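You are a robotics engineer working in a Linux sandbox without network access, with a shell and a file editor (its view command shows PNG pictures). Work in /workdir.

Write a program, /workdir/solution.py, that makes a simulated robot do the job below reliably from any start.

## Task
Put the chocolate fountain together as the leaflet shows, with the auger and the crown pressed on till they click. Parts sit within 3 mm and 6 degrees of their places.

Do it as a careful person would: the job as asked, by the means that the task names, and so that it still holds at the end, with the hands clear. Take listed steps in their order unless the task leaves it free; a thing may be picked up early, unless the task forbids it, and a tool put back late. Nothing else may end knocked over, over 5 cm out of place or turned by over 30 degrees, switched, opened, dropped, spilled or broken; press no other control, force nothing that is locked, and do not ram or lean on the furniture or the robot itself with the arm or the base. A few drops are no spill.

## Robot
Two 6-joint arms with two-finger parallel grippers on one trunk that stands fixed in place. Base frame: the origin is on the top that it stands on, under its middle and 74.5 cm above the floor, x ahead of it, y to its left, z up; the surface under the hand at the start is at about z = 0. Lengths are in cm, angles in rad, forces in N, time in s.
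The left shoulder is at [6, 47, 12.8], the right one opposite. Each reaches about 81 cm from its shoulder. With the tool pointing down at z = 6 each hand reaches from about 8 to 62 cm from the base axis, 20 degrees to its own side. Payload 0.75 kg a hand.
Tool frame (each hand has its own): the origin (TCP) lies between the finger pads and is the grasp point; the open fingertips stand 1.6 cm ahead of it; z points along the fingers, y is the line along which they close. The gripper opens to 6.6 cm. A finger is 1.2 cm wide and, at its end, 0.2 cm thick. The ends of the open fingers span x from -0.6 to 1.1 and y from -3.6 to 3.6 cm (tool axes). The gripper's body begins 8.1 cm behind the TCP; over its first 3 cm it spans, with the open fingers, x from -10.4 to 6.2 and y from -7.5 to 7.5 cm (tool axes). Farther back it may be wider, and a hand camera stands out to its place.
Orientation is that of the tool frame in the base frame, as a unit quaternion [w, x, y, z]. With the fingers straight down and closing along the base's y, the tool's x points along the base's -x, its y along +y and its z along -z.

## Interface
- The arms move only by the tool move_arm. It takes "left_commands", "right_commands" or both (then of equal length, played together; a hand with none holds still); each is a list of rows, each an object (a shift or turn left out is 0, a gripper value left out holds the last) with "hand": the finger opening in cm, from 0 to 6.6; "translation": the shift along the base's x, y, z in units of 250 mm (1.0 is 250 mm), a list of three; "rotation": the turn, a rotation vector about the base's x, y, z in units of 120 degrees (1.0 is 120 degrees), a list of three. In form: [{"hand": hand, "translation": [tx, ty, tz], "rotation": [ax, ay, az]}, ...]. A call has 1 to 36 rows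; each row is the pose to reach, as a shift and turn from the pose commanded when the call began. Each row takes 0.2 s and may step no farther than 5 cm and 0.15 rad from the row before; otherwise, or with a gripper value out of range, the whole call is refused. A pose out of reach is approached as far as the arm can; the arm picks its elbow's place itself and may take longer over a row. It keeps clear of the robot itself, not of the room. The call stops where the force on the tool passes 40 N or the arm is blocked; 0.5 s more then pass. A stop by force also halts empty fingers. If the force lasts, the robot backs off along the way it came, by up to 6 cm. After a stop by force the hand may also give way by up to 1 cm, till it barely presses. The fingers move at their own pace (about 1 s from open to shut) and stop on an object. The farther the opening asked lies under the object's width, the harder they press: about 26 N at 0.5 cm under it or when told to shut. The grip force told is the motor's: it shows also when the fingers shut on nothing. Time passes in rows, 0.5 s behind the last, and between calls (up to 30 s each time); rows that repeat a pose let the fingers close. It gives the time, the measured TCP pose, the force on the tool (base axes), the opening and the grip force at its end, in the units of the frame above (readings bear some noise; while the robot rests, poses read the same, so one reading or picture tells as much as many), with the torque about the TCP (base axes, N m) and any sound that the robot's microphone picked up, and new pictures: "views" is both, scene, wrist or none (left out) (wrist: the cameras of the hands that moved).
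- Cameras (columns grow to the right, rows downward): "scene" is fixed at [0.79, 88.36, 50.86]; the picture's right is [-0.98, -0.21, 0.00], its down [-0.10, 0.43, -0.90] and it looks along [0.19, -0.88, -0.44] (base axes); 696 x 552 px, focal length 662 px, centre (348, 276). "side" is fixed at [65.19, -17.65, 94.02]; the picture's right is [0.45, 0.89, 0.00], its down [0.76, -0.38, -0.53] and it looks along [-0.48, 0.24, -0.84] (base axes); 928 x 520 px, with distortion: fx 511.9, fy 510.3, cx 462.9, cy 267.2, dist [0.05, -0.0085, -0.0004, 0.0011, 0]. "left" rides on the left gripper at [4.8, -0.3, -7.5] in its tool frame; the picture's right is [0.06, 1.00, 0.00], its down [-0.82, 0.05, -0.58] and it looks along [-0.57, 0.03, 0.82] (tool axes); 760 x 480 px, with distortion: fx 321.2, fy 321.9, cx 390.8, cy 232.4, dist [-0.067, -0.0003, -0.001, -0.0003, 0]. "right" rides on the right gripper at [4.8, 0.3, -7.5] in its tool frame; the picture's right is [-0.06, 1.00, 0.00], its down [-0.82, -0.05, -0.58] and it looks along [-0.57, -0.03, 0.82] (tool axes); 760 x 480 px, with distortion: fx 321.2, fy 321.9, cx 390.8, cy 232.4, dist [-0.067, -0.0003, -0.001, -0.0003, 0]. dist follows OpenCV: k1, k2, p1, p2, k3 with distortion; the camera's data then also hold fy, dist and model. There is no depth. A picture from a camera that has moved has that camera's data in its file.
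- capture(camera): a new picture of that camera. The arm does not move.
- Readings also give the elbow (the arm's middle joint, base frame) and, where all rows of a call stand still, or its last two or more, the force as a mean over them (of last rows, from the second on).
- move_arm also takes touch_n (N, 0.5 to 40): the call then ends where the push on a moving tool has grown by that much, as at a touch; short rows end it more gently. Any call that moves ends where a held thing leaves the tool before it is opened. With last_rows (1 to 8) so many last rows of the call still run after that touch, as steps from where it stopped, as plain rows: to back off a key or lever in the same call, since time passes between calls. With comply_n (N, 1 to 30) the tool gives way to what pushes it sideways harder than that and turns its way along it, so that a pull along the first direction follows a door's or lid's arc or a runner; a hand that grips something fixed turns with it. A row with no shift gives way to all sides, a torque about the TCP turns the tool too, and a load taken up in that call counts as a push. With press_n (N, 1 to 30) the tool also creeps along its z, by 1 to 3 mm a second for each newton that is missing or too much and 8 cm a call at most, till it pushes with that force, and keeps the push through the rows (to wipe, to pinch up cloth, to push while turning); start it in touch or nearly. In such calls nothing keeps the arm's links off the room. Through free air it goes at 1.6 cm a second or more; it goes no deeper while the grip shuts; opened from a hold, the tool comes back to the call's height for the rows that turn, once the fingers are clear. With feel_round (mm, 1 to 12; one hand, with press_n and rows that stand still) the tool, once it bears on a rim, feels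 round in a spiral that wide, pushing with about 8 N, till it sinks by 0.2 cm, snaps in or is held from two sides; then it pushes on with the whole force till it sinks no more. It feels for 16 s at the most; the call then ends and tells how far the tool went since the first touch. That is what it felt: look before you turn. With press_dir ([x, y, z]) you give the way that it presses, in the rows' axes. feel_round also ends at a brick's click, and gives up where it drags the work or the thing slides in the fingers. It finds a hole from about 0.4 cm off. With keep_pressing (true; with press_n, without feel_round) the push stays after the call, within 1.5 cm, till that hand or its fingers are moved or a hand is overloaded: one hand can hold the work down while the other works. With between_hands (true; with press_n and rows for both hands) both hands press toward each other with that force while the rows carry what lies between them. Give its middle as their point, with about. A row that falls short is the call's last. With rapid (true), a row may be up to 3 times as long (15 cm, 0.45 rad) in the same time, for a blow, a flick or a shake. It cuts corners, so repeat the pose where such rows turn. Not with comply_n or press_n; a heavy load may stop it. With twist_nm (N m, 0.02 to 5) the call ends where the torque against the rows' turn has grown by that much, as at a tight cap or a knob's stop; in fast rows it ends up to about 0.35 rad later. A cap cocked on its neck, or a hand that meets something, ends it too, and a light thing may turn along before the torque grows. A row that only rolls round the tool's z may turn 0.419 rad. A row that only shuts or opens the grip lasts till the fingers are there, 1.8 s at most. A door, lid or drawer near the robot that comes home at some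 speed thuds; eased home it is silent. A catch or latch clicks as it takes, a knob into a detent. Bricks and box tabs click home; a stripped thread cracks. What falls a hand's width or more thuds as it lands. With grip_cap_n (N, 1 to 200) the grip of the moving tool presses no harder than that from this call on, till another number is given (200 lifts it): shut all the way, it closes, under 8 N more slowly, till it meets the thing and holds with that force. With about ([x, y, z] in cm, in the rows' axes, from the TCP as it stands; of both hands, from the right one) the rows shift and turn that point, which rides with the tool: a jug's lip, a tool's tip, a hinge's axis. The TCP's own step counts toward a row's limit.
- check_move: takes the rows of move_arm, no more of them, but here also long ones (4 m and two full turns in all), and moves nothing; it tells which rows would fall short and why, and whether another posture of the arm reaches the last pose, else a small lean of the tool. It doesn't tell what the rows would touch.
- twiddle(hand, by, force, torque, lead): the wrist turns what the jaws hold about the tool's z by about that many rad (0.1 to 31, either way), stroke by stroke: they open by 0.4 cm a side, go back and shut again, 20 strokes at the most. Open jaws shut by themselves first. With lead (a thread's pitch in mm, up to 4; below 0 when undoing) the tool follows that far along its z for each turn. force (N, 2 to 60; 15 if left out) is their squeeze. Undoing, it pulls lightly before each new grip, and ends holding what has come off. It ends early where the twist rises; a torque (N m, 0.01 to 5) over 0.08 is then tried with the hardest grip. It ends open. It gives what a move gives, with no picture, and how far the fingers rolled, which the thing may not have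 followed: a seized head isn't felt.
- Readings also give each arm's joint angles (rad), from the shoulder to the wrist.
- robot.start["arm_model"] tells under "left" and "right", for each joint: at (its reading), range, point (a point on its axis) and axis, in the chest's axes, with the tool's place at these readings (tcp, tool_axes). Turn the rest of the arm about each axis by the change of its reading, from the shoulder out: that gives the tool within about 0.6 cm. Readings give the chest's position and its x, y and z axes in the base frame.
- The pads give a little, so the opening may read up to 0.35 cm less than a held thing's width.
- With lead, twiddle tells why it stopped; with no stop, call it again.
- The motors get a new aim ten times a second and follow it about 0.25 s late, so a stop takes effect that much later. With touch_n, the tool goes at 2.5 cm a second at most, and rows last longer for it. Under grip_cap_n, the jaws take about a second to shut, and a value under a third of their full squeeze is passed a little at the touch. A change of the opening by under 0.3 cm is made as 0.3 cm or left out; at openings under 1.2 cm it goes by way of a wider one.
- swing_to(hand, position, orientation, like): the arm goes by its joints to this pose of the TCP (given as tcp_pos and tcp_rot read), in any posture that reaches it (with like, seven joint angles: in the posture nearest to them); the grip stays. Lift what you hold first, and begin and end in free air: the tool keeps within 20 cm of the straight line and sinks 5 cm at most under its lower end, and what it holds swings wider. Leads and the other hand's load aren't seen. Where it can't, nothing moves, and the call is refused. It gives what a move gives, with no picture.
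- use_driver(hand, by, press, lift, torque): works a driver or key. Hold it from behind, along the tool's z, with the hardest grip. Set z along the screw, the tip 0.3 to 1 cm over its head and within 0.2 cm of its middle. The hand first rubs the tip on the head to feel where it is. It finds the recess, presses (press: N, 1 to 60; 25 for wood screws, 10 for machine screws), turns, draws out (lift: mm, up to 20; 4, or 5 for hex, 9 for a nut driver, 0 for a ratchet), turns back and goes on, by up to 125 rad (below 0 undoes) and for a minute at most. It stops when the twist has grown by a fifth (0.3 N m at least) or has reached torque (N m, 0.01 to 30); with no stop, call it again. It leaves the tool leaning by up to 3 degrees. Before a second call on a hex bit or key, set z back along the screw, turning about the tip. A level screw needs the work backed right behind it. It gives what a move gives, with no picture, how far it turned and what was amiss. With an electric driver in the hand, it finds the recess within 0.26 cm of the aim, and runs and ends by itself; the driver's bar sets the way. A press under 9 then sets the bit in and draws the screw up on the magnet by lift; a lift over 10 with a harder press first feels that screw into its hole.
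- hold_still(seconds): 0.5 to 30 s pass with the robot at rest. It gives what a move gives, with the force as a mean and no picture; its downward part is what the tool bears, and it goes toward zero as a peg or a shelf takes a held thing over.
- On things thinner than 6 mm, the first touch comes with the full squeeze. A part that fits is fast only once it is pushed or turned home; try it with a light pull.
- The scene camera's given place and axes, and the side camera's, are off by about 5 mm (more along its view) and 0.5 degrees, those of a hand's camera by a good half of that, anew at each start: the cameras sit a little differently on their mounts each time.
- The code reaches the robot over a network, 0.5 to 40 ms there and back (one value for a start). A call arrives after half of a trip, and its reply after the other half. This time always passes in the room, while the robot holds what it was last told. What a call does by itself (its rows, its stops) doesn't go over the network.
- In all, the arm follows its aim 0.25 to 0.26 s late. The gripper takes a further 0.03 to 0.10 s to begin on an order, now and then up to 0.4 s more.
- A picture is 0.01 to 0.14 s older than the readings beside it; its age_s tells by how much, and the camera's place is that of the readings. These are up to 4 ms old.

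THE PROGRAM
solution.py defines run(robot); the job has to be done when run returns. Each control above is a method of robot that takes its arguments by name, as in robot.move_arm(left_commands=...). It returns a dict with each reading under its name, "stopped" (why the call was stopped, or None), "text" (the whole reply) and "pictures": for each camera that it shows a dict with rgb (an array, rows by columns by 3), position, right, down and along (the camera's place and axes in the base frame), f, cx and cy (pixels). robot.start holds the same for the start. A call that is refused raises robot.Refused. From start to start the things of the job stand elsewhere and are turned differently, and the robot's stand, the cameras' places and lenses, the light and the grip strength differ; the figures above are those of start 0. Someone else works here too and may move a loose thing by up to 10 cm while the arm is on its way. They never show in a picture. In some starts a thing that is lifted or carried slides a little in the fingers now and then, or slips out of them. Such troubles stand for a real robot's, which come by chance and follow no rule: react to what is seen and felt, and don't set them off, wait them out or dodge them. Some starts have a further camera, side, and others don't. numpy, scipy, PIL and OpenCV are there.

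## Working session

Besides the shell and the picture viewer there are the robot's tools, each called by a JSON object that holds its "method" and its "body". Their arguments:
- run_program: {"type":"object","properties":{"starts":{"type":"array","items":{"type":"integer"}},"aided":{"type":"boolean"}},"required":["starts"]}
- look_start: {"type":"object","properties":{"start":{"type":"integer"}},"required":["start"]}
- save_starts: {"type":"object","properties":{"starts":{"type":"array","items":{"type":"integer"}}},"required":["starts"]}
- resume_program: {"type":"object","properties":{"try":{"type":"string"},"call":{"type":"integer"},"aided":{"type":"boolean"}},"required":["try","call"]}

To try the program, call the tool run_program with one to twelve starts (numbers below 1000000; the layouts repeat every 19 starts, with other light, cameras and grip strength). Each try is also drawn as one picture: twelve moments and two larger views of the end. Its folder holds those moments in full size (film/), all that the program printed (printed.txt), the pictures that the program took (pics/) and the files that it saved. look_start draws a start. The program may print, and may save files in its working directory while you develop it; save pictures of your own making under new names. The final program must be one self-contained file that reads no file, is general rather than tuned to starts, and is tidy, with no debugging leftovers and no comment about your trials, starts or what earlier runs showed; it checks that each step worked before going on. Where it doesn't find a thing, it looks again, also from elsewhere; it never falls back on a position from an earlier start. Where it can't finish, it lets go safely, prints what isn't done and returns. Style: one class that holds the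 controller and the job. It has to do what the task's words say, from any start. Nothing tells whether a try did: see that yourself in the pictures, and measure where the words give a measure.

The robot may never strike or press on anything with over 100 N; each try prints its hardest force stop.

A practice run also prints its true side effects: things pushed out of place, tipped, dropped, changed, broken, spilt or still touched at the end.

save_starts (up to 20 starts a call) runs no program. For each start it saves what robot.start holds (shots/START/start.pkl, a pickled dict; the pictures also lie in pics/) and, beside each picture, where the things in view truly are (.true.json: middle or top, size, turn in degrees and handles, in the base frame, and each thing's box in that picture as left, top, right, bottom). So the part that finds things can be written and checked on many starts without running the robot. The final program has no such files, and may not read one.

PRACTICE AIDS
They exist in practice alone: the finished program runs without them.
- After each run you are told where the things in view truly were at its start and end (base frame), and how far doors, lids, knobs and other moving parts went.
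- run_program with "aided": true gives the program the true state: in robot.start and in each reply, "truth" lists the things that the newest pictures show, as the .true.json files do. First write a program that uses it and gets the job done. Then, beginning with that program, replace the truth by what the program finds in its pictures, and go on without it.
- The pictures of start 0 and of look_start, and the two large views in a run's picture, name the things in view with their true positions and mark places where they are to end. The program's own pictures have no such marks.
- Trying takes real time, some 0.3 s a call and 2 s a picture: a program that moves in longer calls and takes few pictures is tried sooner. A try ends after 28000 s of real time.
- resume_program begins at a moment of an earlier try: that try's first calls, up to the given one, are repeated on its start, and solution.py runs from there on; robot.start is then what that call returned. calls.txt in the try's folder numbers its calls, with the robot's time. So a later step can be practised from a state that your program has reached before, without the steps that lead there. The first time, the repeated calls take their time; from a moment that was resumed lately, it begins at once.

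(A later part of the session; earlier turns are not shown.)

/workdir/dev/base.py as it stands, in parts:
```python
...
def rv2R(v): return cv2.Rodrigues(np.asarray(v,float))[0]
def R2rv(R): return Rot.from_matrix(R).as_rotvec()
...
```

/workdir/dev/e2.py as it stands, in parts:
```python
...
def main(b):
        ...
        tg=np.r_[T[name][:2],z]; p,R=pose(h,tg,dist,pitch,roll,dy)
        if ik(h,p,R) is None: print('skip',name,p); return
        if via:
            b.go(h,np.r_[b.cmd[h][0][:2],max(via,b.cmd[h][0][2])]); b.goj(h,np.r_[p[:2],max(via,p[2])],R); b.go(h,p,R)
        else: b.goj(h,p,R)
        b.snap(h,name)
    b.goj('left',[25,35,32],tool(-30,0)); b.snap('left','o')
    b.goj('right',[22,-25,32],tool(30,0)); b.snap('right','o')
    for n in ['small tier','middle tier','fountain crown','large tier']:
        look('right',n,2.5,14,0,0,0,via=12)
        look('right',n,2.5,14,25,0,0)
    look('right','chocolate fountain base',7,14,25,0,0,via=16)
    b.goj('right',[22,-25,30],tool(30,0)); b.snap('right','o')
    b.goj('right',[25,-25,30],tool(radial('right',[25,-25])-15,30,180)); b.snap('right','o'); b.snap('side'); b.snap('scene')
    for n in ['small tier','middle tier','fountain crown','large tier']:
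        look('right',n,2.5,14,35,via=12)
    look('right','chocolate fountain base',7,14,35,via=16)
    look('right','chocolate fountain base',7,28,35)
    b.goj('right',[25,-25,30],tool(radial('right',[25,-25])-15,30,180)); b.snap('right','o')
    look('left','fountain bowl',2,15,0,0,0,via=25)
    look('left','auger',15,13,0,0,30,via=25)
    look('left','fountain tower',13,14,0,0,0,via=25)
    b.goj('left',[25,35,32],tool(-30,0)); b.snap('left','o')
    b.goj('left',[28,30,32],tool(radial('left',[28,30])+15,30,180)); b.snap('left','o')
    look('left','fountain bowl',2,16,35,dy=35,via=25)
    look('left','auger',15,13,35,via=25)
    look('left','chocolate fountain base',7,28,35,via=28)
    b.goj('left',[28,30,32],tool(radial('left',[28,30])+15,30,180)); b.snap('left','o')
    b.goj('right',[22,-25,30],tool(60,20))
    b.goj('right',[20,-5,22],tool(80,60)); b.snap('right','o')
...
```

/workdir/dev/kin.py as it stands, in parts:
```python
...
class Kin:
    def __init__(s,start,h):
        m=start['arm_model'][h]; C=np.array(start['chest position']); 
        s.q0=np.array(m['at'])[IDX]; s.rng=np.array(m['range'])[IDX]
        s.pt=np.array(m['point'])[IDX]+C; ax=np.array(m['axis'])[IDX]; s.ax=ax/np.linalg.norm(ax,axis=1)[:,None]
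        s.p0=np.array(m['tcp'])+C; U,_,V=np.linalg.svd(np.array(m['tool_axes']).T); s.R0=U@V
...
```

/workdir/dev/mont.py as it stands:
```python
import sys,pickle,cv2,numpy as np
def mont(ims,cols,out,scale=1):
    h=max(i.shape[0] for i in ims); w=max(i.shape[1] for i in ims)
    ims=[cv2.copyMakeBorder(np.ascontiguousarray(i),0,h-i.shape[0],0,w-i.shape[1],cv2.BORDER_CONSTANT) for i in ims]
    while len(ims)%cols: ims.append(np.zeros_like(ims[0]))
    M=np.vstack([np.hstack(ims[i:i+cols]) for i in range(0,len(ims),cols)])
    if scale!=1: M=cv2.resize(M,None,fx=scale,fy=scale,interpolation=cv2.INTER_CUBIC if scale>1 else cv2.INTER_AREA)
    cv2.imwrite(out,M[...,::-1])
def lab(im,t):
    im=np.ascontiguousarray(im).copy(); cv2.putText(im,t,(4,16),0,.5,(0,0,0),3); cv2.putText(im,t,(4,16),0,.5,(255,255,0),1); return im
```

View /workdir/v/a.png

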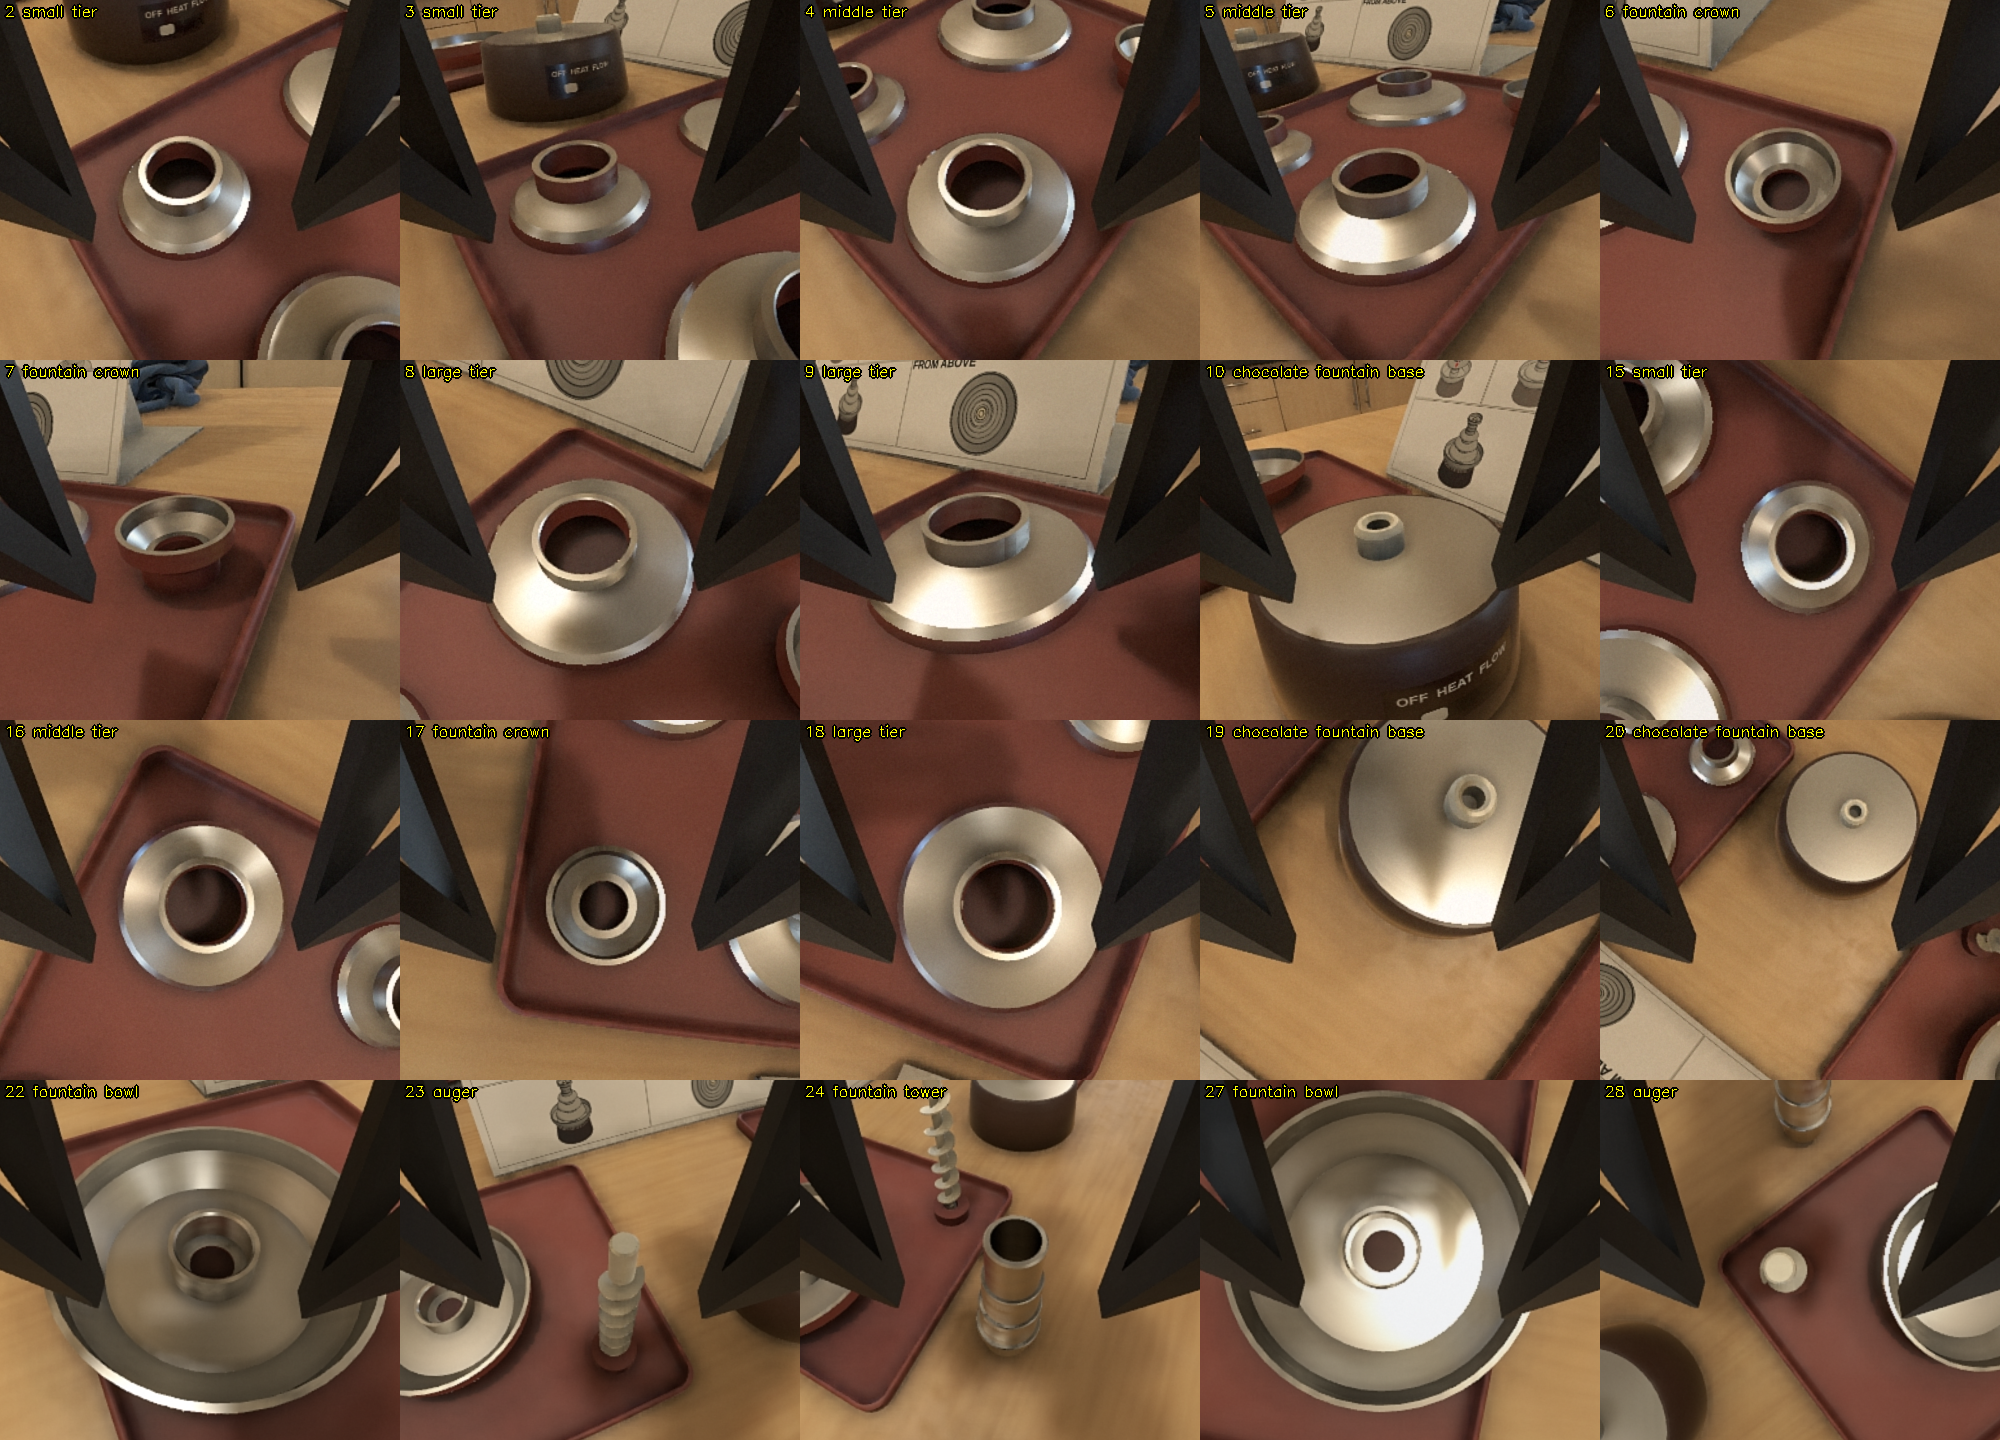

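```bash
cd /workdir; python3 - <<'E'
import sys; sys.path.insert(0,'dev')
from mont import *
L=pickle.load(open('runs/003_start0/log.pkl','rb'))['pics']
ims=[lab(L[i]['pic']['rgb'][::-1,::-1][:,210:540],f"{i}") for i in (32,33,35)]
mont(ims,3,'v/a.png',2)
E
```

```text
(no output)
```

View /workdir/v/a.png

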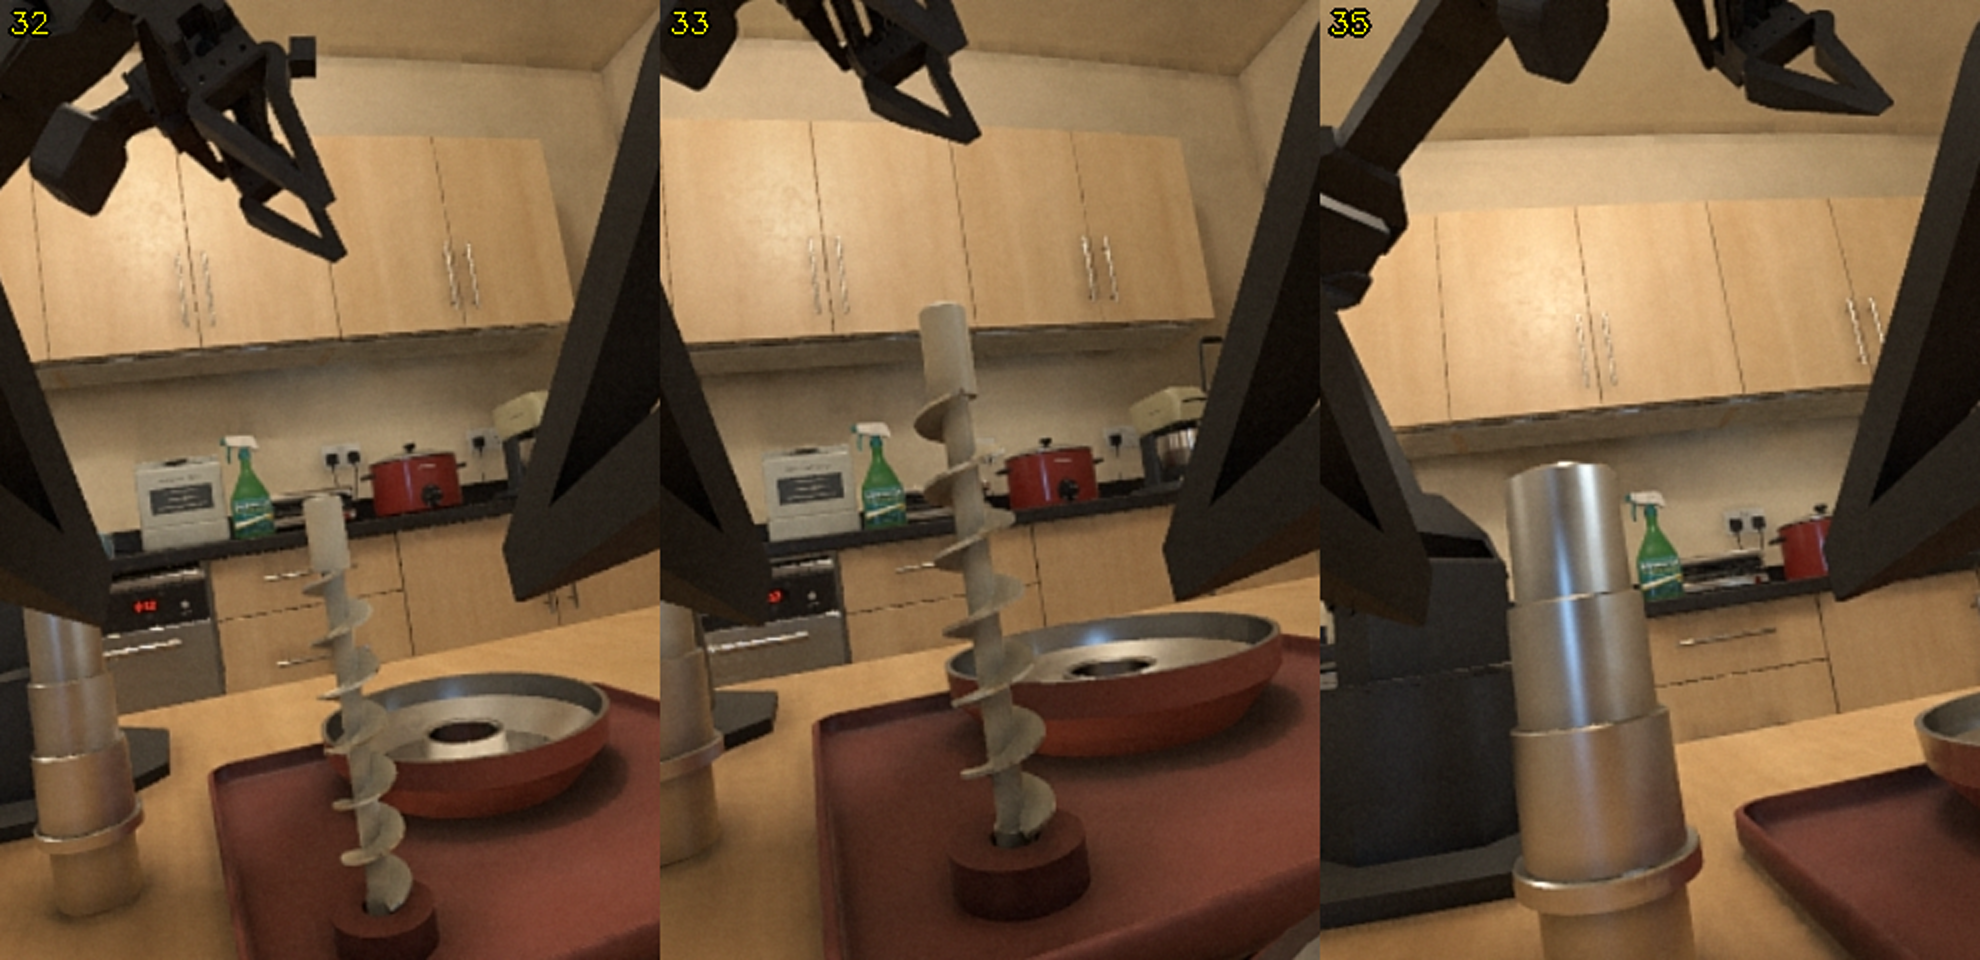

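```bash
cd /workdir; cat > dev/vis.py <<'E'
import numpy as np, cv2, pickle
from base import *
# closed profiles (r,z); third entry 1 = usable as an edge ring
PROF={
'large':[(2.12,2.5,1),(2.47,2.5,1),(2.47,1.5,1),(5.2,0.6,1),(5.6,0.3,1),(5.6,0,1),(2.12,1.3,1)],
'middle':[(1.85,2.5,1),(2.2,2.5,1),(2.2,1.5,1),(4.2,0.6,1),(4.6,0.3,1),(4.6,0,1),(1.85,1.3,1)],
'small':[(1.55,2.5,1),(1.9,2.5,1),(1.9,1.5,1),(3.2,0.6,1),(3.6,0.3,1),(3.6,0,1),(1.55,1.3,1)],
'crown':[(2.4,2.7,1),(2.7,2.7,1),(2.7,2.0,1),(1.85,1.0,0),(1.85,0,1),(1.55,0,0),(1.55,.9,0),(1.25,.9,1),(1.25,1.2,1),(1.62,1.2,1),(2.4,2.1,1)],
'base':[(0,0,0),(7,0,1),(7,0.6,0),(6.5,5.6,0),(6.1,6.0,1),(1.15,6.0,1),(1.15,7.3,1),(0.9,7.6,1),(0.55,7.6,1),(0.55,6.4,0),(0,6.4,0)],
'bowl':[(1.25,0,0),(5.9,0,1),(7.75,2.2,1),(7.75,3.4,1),(7.45,3.4,1),(7.45,2.3,1),(5.7,0.3,1),(2.15,0.3,1),(2.15,1.9,1),(1.85,1.9,1),(1.85,0.3,1),(1.25,0.3,1)],
'tower':[(1.25,0,0),(1.7,0,1),(1.7,3.3,0),(2.35,3.3,1),(2.35,3.8,1),(2.05,3.8,1),(2.05,7.0,1),(1.75,7.0,1),(1.75,10,1),(1.45,10,1),(1.45,13.2,1),(1.2,13.2,1)],
'auger':[(0,0,0),(0.45,0,1),(0.45,13,0),(0.7,13,1),(0.7,15.2,1),(0,15.2,0)],
}
NAMES={'large tier':'large','middle tier':'middle','small tier':'small','fountain crown':'crown','chocolate fountain base':'base','fountain bowl':'bowl','fountain tower':'tower','auger':'auger'}
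PROF={k:np.array(v,float) for k,v in PROF.items()}
class Body:
    def __init__(s,name,p,R=None): s.name=name; s.p=np.array(p,float); s.R=np.eye(3) if R is None else R
class View:
    def __init__(s,pic):
        s.pic=pic; s.rgb=pic['rgb']; s.p=np.array(pic['position'],float)
        U,_,V=np.linalg.svd(np.array([pic['right'],pic['down'],pic['along']]).T); s.R=U@V
        s.p0,s.R0=s.p.copy(),s.R.copy()
        s.f=np.array([pic['f'],pic.get('fy',pic['f'])]); s.c=np.array([pic['cx'],pic['cy']])-.5; s.k=np.array(pic.get('dist',np.zeros(5)))
        s.h,s.w=s.rgb.shape[:2]
        s.im=cv2.GaussianBlur(np.log(s.rgb.astype(np.float32)+25),(0,0),.8)
        s.mask=np.zeros((s.h,s.w),bool)
    def field(s,blur=1.0):
        gx=cv2.Sobel(s.im,-1,1,0)/8; gy=cv2.Sobel(s.im,-1,0,1)/8
        a=(gx*gx-gy*gy).sum(2); b=2*(gx*gy).sum(2); m=(gx*gx+gy*gy).sum(2)
        d=cv2.dilate(m,np.ones((5,5)))+.03**2
        F=np.dstack([a/d,b/d]); F[s.mask]=0
        return cv2.GaussianBlur(F,(0,0),blur)
    def proj(s,X):
        Y=(X-s.p)@s.R; z=np.maximum(Y[...,2],.5); x=Y[...,0]/z; y=Y[...,1]/z; r2=np.minimum(x*x+y*y,3.5); k=s.k
        d=1+r2*(k[0]+r2*k[1])
        return np.stack([x*d+2*k[2]*x*y+k[3]*(r2+2*x*x),y*d+k[2]*(r2+2*y*y)+2*k[3]*x*y],-1)*s.f+s.c
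def hidden(X,eye,body,eps=.06):
    P=PROF[body.name]; o=(X-body.p)@body.R; d=(eye-X)@body.R; L=np.linalg.norm(d,axis=1); d=d/L[:,None]
    hid=np.zeros(len(X),bool); dd=d[:,0]**2+d[:,1]**2; od=o[:,0]*d[:,0]+o[:,1]*d[:,1]; oo=o[:,0]**2+o[:,1]**2
    with np.errstate(all='ignore'):
        for (r0,z0,_),(r1,z1,_) in zip(P,np.roll(P,-1,0)):
            if abs(z1-z0)<.04:
                t=((z0+z1)/2-o[:,2])/d[:,2]; rr=oo+2*t*od+t*t*dd
                hid|=(t>eps)&(t<L)&(rr>min(r0,r1)**2)&(rr<max(r0,r1)**2)
            elif r0+r1>0:
                k=(r1-r0)/(z1-z0); ro=r0+k*(o[:,2]-z0); a=dd-(k*d[:,2])**2; b=od-ro*k*d[:,2]; c=oo-ro*ro; sq=np.sqrt(b*b-a*c)
                for t in((-b+sq)/a,(-b-sq)/a):
                    z=o[:,2]+t*d[:,2]; hid|=(t>eps)&(t<L)&(z>min(z0,z1))&(z<max(z0,z1))
    return hid
def samples(v,body,others=(),gap=4.,margin=0):
    P=PROF[body.name]; e=(v.p-body.p)@body.R; X=[];T=[];I=[]
    for i,(r,z,u) in enumerate(P):
        sc=v.f[0]/max(np.linalg.norm(e-[0,0,z]),5)
        if u:
            n=int(np.clip(2*np.pi*r*sc/gap,12,160)); a=(np.arange(n)+.37*i)*2*np.pi/n
            X.append(np.c_[r*np.cos(a),r*np.sin(a),np.full(n,z)]); T.append(np.c_[-np.sin(a),np.cos(a),np.zeros(n)]); I+= [i]*n
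        r1,z1,_=P[(i+1)%len(P)]; D=np.hypot(e[0],e[1])
        if abs(r-r1)<.08 and abs(z-z1)>.6 and 0<r<D/1.2:
            n=int(abs(z-z1)*sc*D/np.linalg.norm(e-[0,0,z])/gap)
            for sg in(-1,1):
                if n<2: continue
                a=np.arctan2(e[1],e[0])+sg*np.arccos(r/D); zz=z+(z1-z)*(np.arange(n)+.5)/n; rr=r+(r1-r)*(np.arange(n)+.5)/n+.003
                X.append(np.c_[rr*np.cos(a),rr*np.sin(a),zz]); T.append(np.tile([0,0,sg],(n,1))); I+=[100+i]*n
    X=np.vstack(X)@body.R.T+body.p; T=np.vstack(T)@body.R.T; I=np.array(I)
    uv=v.proj(X); ok=((X-v.p)@v.R[:,2]>2)&(uv>3-margin).all(1)&(uv<[v.w-4+margin,v.h-4+margin]).all(1)
    X,T,I,uv=X[ok],T[ok],I[ok],uv[ok]
    ok=np.ones(len(X),bool)
    if len(X):
        for b in {body,*others}: ok&=~hidden(X,v.p,b)
        if not margin: ok&=~v.mask[uv[:,1].round().astype(int),uv[:,0].round().astype(int)]
    X,T,I,uv=X[ok],T[ok],I[ok],uv[ok]
    t=v.proj(X+.01*T)-uv; t/=np.linalg.norm(t,axis=1)[:,None]+1e-12
    return X,uv,np.c_[t[:,1],-t[:,0]],I
def shift_search(v,uv,n,rad,blur=1.2,F=None):
    F=v.field(blur) if F is None else F
    M=rad+60; F=cv2.copyMakeBorder(F,M,M,M,M,cv2.BORDER_CONSTANT); S=np.zeros((2*rad+1,2*rad+1),np.float32)
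    W=np.c_[n[:,0]**2-n[:,1]**2,2*n[:,0]*n[:,1]].astype(np.float32)
    for (x,y),w in zip(uv.round().astype(int)+60,W):
        if 0<=x<v.w+120 and 0<=y<v.h+120: S+=F[y:y+2*rad+1,x:x+2*rad+1]@w
    j,i=np.unravel_index(S.argmax(),S.shape)
    return np.array([i-rad,j-rad]),S.max()/max(len(uv),1)
def edges(v,uv,n,rad):
    k=np.arange(-rad-1.5,rad+1.51,.5); t=np.c_[-n[:,1],n[:,0]]; pr=0
    for o in(-1.2,0,1.2):
        Q=(uv[:,None]+k[None,:,None]*n[:,None]+o*t[:,None]).astype(np.float32)
        pr=pr+cv2.remap(v.im,Q[...,0],Q[...,1],cv2.INTER_CUBIC,borderMode=cv2.BORDER_REPLICATE)/3
    lin=np.exp(pr); g=np.linalg.norm(lin[:,2:]-lin[:,:-2],axis=2)/lin.mean((1,2))[:,None]
    a,b,c=g[:,:-2],g[:,1:-1],g[:,2:]; k=k[2:-2]
    sc=np.where((b>=a)&(b>c)&(b>.02),b/(b+.08)*np.exp(-.5*(k/(rad*.7))**2),0); j=sc.argmax(1); r=np.arange(len(uv))
    a,b,c=a[r,j],b[r,j],c[r,j]
    return k[j]+.25*np.clip((a-c)/np.minimum(a-2*b+c,-1e-6),-1,1),np.where(sc[r,j]>0,b*b/(b*b+.07**2),0)
def grad(v,X,uv,n):
    return np.stack([((v.proj(X+.01*e)-uv)*n).sum(1)*100 for e in np.eye(3)],1)
def turn_by_shift(v,uv,d):
    c=uv.mean(0); a=np.r_[(c-v.c)/v.f,1]; b=np.r_[(c+d-v.c)/v.f,1]; a/=np.linalg.norm(a); b/=np.linalg.norm(b)
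    v.R=v.R@rv2R(np.cross(b,a))
def fit_cam(v,bodies,rads=(6,6,4,4,3,3,2,2,2),sp=1.5,sr=.08):
    for rad in rads:
        S=[samples(v,b,bodies) for b in bodies]; X,uv,n,I=[np.concatenate(x) for x in zip(*S)]
        if len(X)<20: return 0,0,None
        d,w=edges(v,uv,n,rad); g=grad(v,X,uv,n); J=-np.c_[g,np.cross(X-v.p,g)]
        x=np.zeros(6); Pm=np.diag([sp**-2]*3+[sr**-2]*3); x0=np.r_[v.p0-v.p,R2rv(v.R0@v.R.T)]
        for it in range(6):
            r=d-J@x; W=w/(1+(r/(rad*.25))**2)
            H=J.T@(J*W[:,None])+Pm; x=np.linalg.solve(H,J.T@(W*d)+Pm@x0)
        v.p=v.p+x[:3]; v.R=rv2R(x[3:])@v.R
    r=d-J@x
    return (w*(abs(r)<1)).mean(),len(X),np.sqrt(np.diag(np.linalg.inv(H)))
def draw(v,bodies,scale=2,box=None):
    im=cv2.resize(v.rgb,None,fx=scale,fy=scale,interpolation=cv2.INTER_CUBIC)
    for b in bodies:
        X,uv,n,I=samples(v,b,bodies,gap=5)
        for p in uv: cv2.circle(im,tuple((((p+.5)*scale-.5)*16).round().astype(int)),12,(0,255,0),-1,cv2.LINE_AA,4)
    return im
def dark_mask(v):
    m=(cv2.GaussianBlur(v.rgb,(0,0),1.5).astype(int)); d=((m[...,0]<75)&(m[...,0]-m[...,2]<22)).astype(np.uint8)
    d=cv2.morphologyEx(d,cv2.MORPH_OPEN,np.ones((7,7))); n,l=cv2.connectedComponents(d)
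    keep=np.isin(l,[x for x in {l[-5,5],l[-5,-5]} if x])
    return cv2.dilate(keep.astype(np.uint8),np.ones((11,11)))>0
def truth_bodies(T):
    return [Body(NAMES[k],[t['centre'][0],t['centre'][1],t['foot_top_z'][0]]) for k,t in T.items() if k in NAMES]
E
cat > dev/t1.py <<'E'
from vis import *; from mont import *
L=pickle.load(open('../runs/003_start0/log.pkl','rb'))['pics']
ims=[];out={}
M={}
for h in('left','right'):
    M[h]=np.mean([dark_mask(View(e['pic'])) for e in L if e['cam']==h],0)>.5
for i,e in enumerate(L):
    if e['cam'] not in('left','right') or i==19: continue
    v=View(e['pic']); v.mask=M[e['cam']]; Bs=truth_bodies(e['truth']); F=v.field(1.5); best=None
    for dz in(-1,0,1):
      for rr in (-.04,0,.04):
        v.p=v.p0+dz*v.R0[:,2]; v.R=v.R0@rv2R([0,0,rr])
        X,uv,n,I=[np.concatenate(x) for x in zip(*[samples(v,b,Bs,gap=8,margin=30) for b in Bs])]
        d,sc=shift_search(v,uv,n,45,F=F); turn_by_shift(v,uv,d)
        q,N,sd=fit_cam(v,Bs)
        if best is None or q*N>best[0]*best[1]: best=(q,N,sd,v.p,v.R,d)
    q,N,sd,v.p,v.R,d=best
    out[i]=(v.p,v.R)
    print(i,e['cam'][0],d,round(q,2),N,'dp',v.p-v.p0,'dr',np.degrees(R2rv(v.R@v.R0.T)),'sd',np.degrees(sd[3:]).max().round(2))
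    ims.append(lab(draw(v,Bs,1),str(i)))
pickle.dump((out,M),open('poses3.pkl','wb'))
mont(ims,6,'../v/a.png',.44)
E
cd dev; time python3 t1.py
```

```text
0 l [-8 11] 0.68 658 dp [-0.14  0.42  0.82] dr [0.79 2.03 1.17] sd 0.12
1 r [ 9 10] 0.62 792 dp [-0.27  0.16  1.21] dr [-1.01  2.05 -3.93] sd 0.16
2 r [16 14] 0.37 1027 dp [-0.02 -0.29  0.13] dr [-1.57  1.49 -4.23] sd 0.07
3 r [23 13] 0.33 1223 dp [-0.57 -0.57  0.5 ] dr [-1.92  1.91 -5.58] sd 0.06
4 r [14 10] 0.53 1022 dp [-0.34 -0.47  0.52] dr [-0.32  1.63 -4.87] sd 0.07
5 r [19  9] 0.49 984 dp [-0.42 -0.6   0.29] dr [ 0.44  2.82 -4.6 ] sd 0.06
6 r [13  6] 0.51 674 dp [-0.32 -0.54  0.25] dr [ 0.85  1.04 -3.56] sd 0.13
7 r [14  7] 0.45 565 dp [-0.14  0.15 -0.26] dr [ 0.08  0.56 -4.55] sd 0.12
8 r [14 11] 0.38 1084 dp [-0.36 -0.36  0.98] dr [-1.94  1.68 -3.41] sd 0.08
9 r [22 16] 0.24 1051 dp [-0.48 -0.59  0.52] dr [-2.33  2.29 -3.75] sd 0.08
10 r [19 15] 0.34 501 dp [-0.16 -0.92  0.27] dr [-1.64  1.82 -2.78] sd 0.11
11 r [10 11] 0.62 827 dp [-0.33  0.06  1.08] dr [-0.91  1.99 -4.04] sd 0.15
12 r [ 9 -9] 0.6 873 dp [ 0.07 -0.37  0.22] dr [ 0.96  2.01 -3.43] sd 0.17
15 r [-8 -5] 0.34 1088 dp [-0.17 -0.41  0.58] dr [-0.61 -1.2  -3.3 ] sd 0.09
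16 r [-10   0] 0.4 943 dp [ 0.53 -0.17  0.46] dr [-1.05  1.43 -4.07] sd 0.11
17 r [-7  1] 0.54 852 dp [-0.04 -1.02  0.34] dr [ 2.14 -0.38 -4.53] sd 0.1
18 r [-10  -1] 0.49 868 dp [ 0.39 -0.59  0.39] dr [ 0.58  1.   -0.23] sd 0.1
20 r [12 -9] 0.43 1097 dp [ 0.91 -0.13 -0.11] dr [ 0.44  3.54 -3.5 ] sd 0.08
21 r [ 9 -8] 0.57 953 dp [-0.12 -0.48  0.25] dr [ 1.22  1.75 -3.48] sd 0.17
22 l [-7 11] 0.55 712 dp [-0.2   0.38  0.66] dr [0.78 1.96 1.7 ] sd 0.1
23 l [-12  17] 0.61 576 dp [-0.16  0.53  0.52] dr [2.01 1.11 0.72] sd 0.08
24 l [-12  14] 0.53 1014 dp [0.14 0.7  0.59] dr [2.21 0.87 1.4 ] sd 0.04
25 l [-3 10] 0.63 711 dp [-0.24  0.35  0.74] dr [1.01 1.85 0.74] sd 0.1
26 l [ 4 -7] 0.61 981 dp [0.77 0.15 0.32] dr [0.88 1.89 1.55] sd 0.14
27 l [15 14] 0.44 679 dp [0.35 0.6  0.96] dr [ 1.01 -0.86  0.07] sd 4.58
28 l [13 -2] 0.54 755 dp [0.59 0.21 0.21] dr [1.65 0.68 1.48] sd 0.07
29 l [ 8 -9] 0.56 945 dp [0.94 0.16 0.19] dr [1.51 1.64 1.53] sd 0.1
30 l [ 4 -7] 0.61 990 dp [0.92 0.19 0.32] dr [0.85 2.05 1.54] sd 0.14
31 r [9 7] 0.57 483 dp [-0.34 -0.7  -0.13] dr [ 0.05  4.74 -2.21] sd 0.13
32 r [11 10] 0.54 655 dp [-0.11 -0.84 -0.12] dr [-0.03  4.85 -2.43] sd 0.1
33 r [19  5] 0.46 712 dp [ 0.02 -0.75 -0.36] dr [ 0.88  4.18 -2.56] sd 0.06
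34 r [20  7] 0.53 632 dp [-0.71  0.1  -0.31] dr [ 0.78  4.43 -4.65] sd 0.09
35 r [19 -4] 0.39 754 dp [ 0.37 -0.67 -0.69] dr [ 2.14  2.79 -1.65] sd 0.11
real	1m5.619s
user	1m5.027s
sys	0m0.325s
```

```bash
cd /workdir/dev; cat > ba.py <<'E'
from vis import *; from mont import *
SIZE={'large':(5.6,2.5),'middle':(4.6,2.5),'small':(3.6,2.5),'crown':(2.7,2.7),'base':(7,7.6),'bowl':(7.75,3.4),'tower':(2.35,13.2),'auger':(9,15.2)}
def bundle(items,rads=(4,4,3,3,2.5,2,2,2),sg=.15):
    # items: (view,[bodies]); bodies shared by identity
    P0={k:v.copy() for k,v in PROF.items()}; off={};n=0
    for k in PROF: off[k]=n; n+=2*len(PROF[k])
    allb=list({id(b):b for v,B in items for b in B}.values()); b0={b:(b.p.copy(),b.R.copy()) for b in allb}
    for b in allb: off[b]=n; n+=5
    for v,B in items: off[v]=n; n+=6
    for rad in rads:
        H=np.zeros((n,n)); r=np.zeros(n); cnt={}
        for v,B in items:
            for b in B:
                X,uv,nn,I=samples(v,b,B)
                if len(X)<5: continue
                d,w=edges(v,uv,nn,rad); g=grad(v,X,uv,nn); loc=(X-b.p)@b.R; loc[:,2]=0; u=(loc/np.linalg.norm(loc,axis=1)[:,None])@b.R.T
                m=len(PROF[b.name]); J=np.zeros((len(X),2*m+11)); ar=np.arange(len(X))
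                J[ar,2*(I%100)]=(g*u).sum(1); J[ar,2*(I%100)+1]=g@b.R[:,2]
                J[:,2*m:2*m+5]=np.c_[g,np.cross(X-b.p,g)[:,:2]]; J[:,2*m+5:]=-np.c_[g,np.cross(X-v.p,g)]
                W=w/(1+(d/(rad*.3))**2)*np.minimum(1,(18/np.linalg.norm(X-v.p,axis=1))**3)
                ix=np.r_[off[b.name]+np.arange(2*m),off[b]+np.arange(5),off[v]+np.arange(6)]
                H[np.ix_(ix,ix)]+=J.T@(J*W[:,None]); r[ix]+=J.T@(W*d)
                for i in np.unique(I):
                    c=cnt.setdefault((b.name,i),[0,0]); c[0]+=(w*(abs(d)<.8))[I==i].sum(); c[1]+=(I==i).sum()
        def prior(i,val,s): H[i,i]+=s**-2; r[i]+=val*s**-2
        def tie(i,j,val,s=.001):
            H[i,i]+=s**-2;H[j,j]+=s**-2;H[i,j]-=s**-2;H[j,i]-=s**-2; r[i]+=val*s**-2; r[j]-=val*s**-2
        for k in PROF:
            m=len(PROF[k])
            for i in range(m):
                for c in(0,1):
                    fixed=P0[k][i,c]==0 or abs(P0[k][i,c]-SIZE[k][c])<1e-3
                    prior(off[k]+2*i+c,P0[k][i,c]-PROF[k][i,c],(.001 if P0[k][i,c]==0 else .003) if fixed else sg)
                    j=(i+1)%m
                    if abs(P0[k][i,c]-P0[k][j,c])<1e-3: tie(off[k]+2*i+c,off[k]+2*j+c,PROF[k][j,c]-PROF[k][i,c])
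        for b in allb:
            e=np.r_[b0[b][0]-b.p,R2rv(b0[b][1]@b.R.T)[:2]]
            for c,s in enumerate(getattr(b,'sd',(.004,.004,.002,1e-4,1e-4) if b.name!='auger' else (.02,.02,.002,.01,.01))): prior(off[b]+c,e[c],s)
        for v,B in items:
            for c,s in enumerate([.3]*3+[.02]*3): prior(off[v]+c,0,s)
        x=np.linalg.solve(H,r)
        for k in PROF: PROF[k][:,:2]+=x[off[k]:off[k]+2*len(PROF[k])].reshape(-1,2)
        for b in allb: b.p=b.p+x[off[b]:off[b]+3]; b.R=rv2R(np.r_[x[off[b]+3:off[b]+5],0])@b.R
        for v,B in items: v.p=v.p+x[off[v]:off[v]+3]; v.R=rv2R(x[off[v]+3:off[v]+6])@v.R
    for k in PROF:
        print(k,' '.join(f"({p[0]:.2f},{p[1]:.2f})"+(f"{cnt[k,i][0]/cnt[k,i][1]:.2f}" if (k,i) in cnt else '') for i,p in enumerate(PROF[k])))
def crop(v,B,b,size=490,both=False):
    X,uv,n,I=samples(v,b,B); c=(uv.max(0)+uv.min(0))/2; r=(uv.max(0)-uv.min(0)).max()/2+6; k=size/2/r
    A=np.array([[k,0,size/2-k*c[0]],[0,k,size/2-k*c[1]]]); im=cv2.warpAffine(v.rgb,A,(size,size),flags=cv2.INTER_CUBIC)
    im=(255*(im/255.)**.75).astype(np.uint8)
    for bb in B:
        X,uv,n,I=samples(v,bb,B,gap=22/k)
        for p in uv*k+A[:,2]: cv2.circle(im,tuple((p*16).round().astype(int)),14,(0,255,0),-1,cv2.LINE_AA,4)
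    return im[::-1,::-1]
E
cat > t2.py <<'E'
from ba import *
L=pickle.load(open('../runs/003_start0/log.pkl','rb'))['pics']
out,M=pickle.load(open('poses3.pkl','rb')); cache={}; items={}
for i in out:
    e=L[i]; v=View(e['pic']); v.mask=M[e['cam']]; v.p,v.R=out[i]
    if i in(18,27): continue
    items[i]=(v,[cache.setdefault((b.name,tuple(b.p)),b) for b in truth_bodies(e['truth'])])
bundle(list(items.values()),rads=(5,5,4,4,4,3,3,3,2.5,2,2,2))
pickle.dump(({i:(v.p,v.R) for i,(v,B) in items.items()},M),open('poses3b.pkl','wb'))
ims=[]
for i,n in [(3,'small'),(5,'middle'),(9,'large'),(8,'large'),(7,'crown'),(6,'crown'),(10,'base'),(3,'base'),(22,'bowl'),(33,'bowl'),(35,'tower'),(34,'tower')]:
    v,B=items[i]; ims.append(crop(v,B,[b for b in B if b.name==n][0]))
mont(ims,4,'../v/a.png')
E
time python3 t2.py
```

```text
large (2.16,2.50)0.63 (2.51,2.50)0.54 (2.51,1.37)0.50 (5.24,0.70)0.38 (5.60,0.38)0.33 (5.60,-0.00)0.44 (2.16,1.13)0.58
middle (1.87,2.50)0.66 (2.20,2.50)0.58 (2.20,1.40)0.64 (4.10,0.81)0.66 (4.60,-0.00)0.49 (4.60,-0.00)0.48 (1.87,1.14)0.53
small (1.62,2.50)0.57 (1.93,2.50)0.57 (1.93,1.37)0.54 (3.29,0.32)0.40 (3.60,0.18)0.32 (3.60,0.00)0.38 (1.62,1.13)0.39
crown (2.43,2.70)0.58 (2.70,2.70)0.60 (2.70,1.88)0.31 (1.86,1.00) (1.86,0.00)0.24 (1.55,0.00) (1.55,0.89) (1.24,0.89)0.51 (1.24,1.15)0.71 (1.64,1.15)0.58 (2.43,1.81)0.56
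base (0.00,0.00) (7.00,0.00)0.18 (7.00,0.60) (6.50,5.60) (5.97,6.09)0.46 (1.12,6.09)0.28 (1.12,7.28)0.49 (0.96,7.60)0.51 (0.73,7.60)0.43 (0.73,6.40) (0.00,6.40)
bowl (1.21,0.00) (5.79,0.00)0.53 (7.75,2.14)0.23 (7.75,3.40)0.79 (7.45,3.40)0.78 (7.45,1.86)0.43 (5.69,0.30)0.81 (1.94,0.30)0.40 (1.94,2.02)0.56 (1.93,2.02)0.55 (1.93,0.30)0.41 (1.21,0.30)0.98
tower (1.25,0.00) (1.72,0.00)0.24 (1.72,3.18) (2.35,3.18)0.35 (2.35,3.69)0.50 (2.04,3.69)0.55 (2.04,6.91)0.47 (1.79,6.91)0.47 (1.79,9.90)0.51 (1.56,9.90)0.53 (1.56,13.20)0.51 (1.24,13.20)0.84
auger (0.00,-0.00) (0.40,-0.00)0.24 (0.40,12.80) (0.65,12.80)0.47 (0.65,15.20)0.67 (0.00,15.20)
real	0m9.776s
user	0m9.751s
sys	0m0.195s
```

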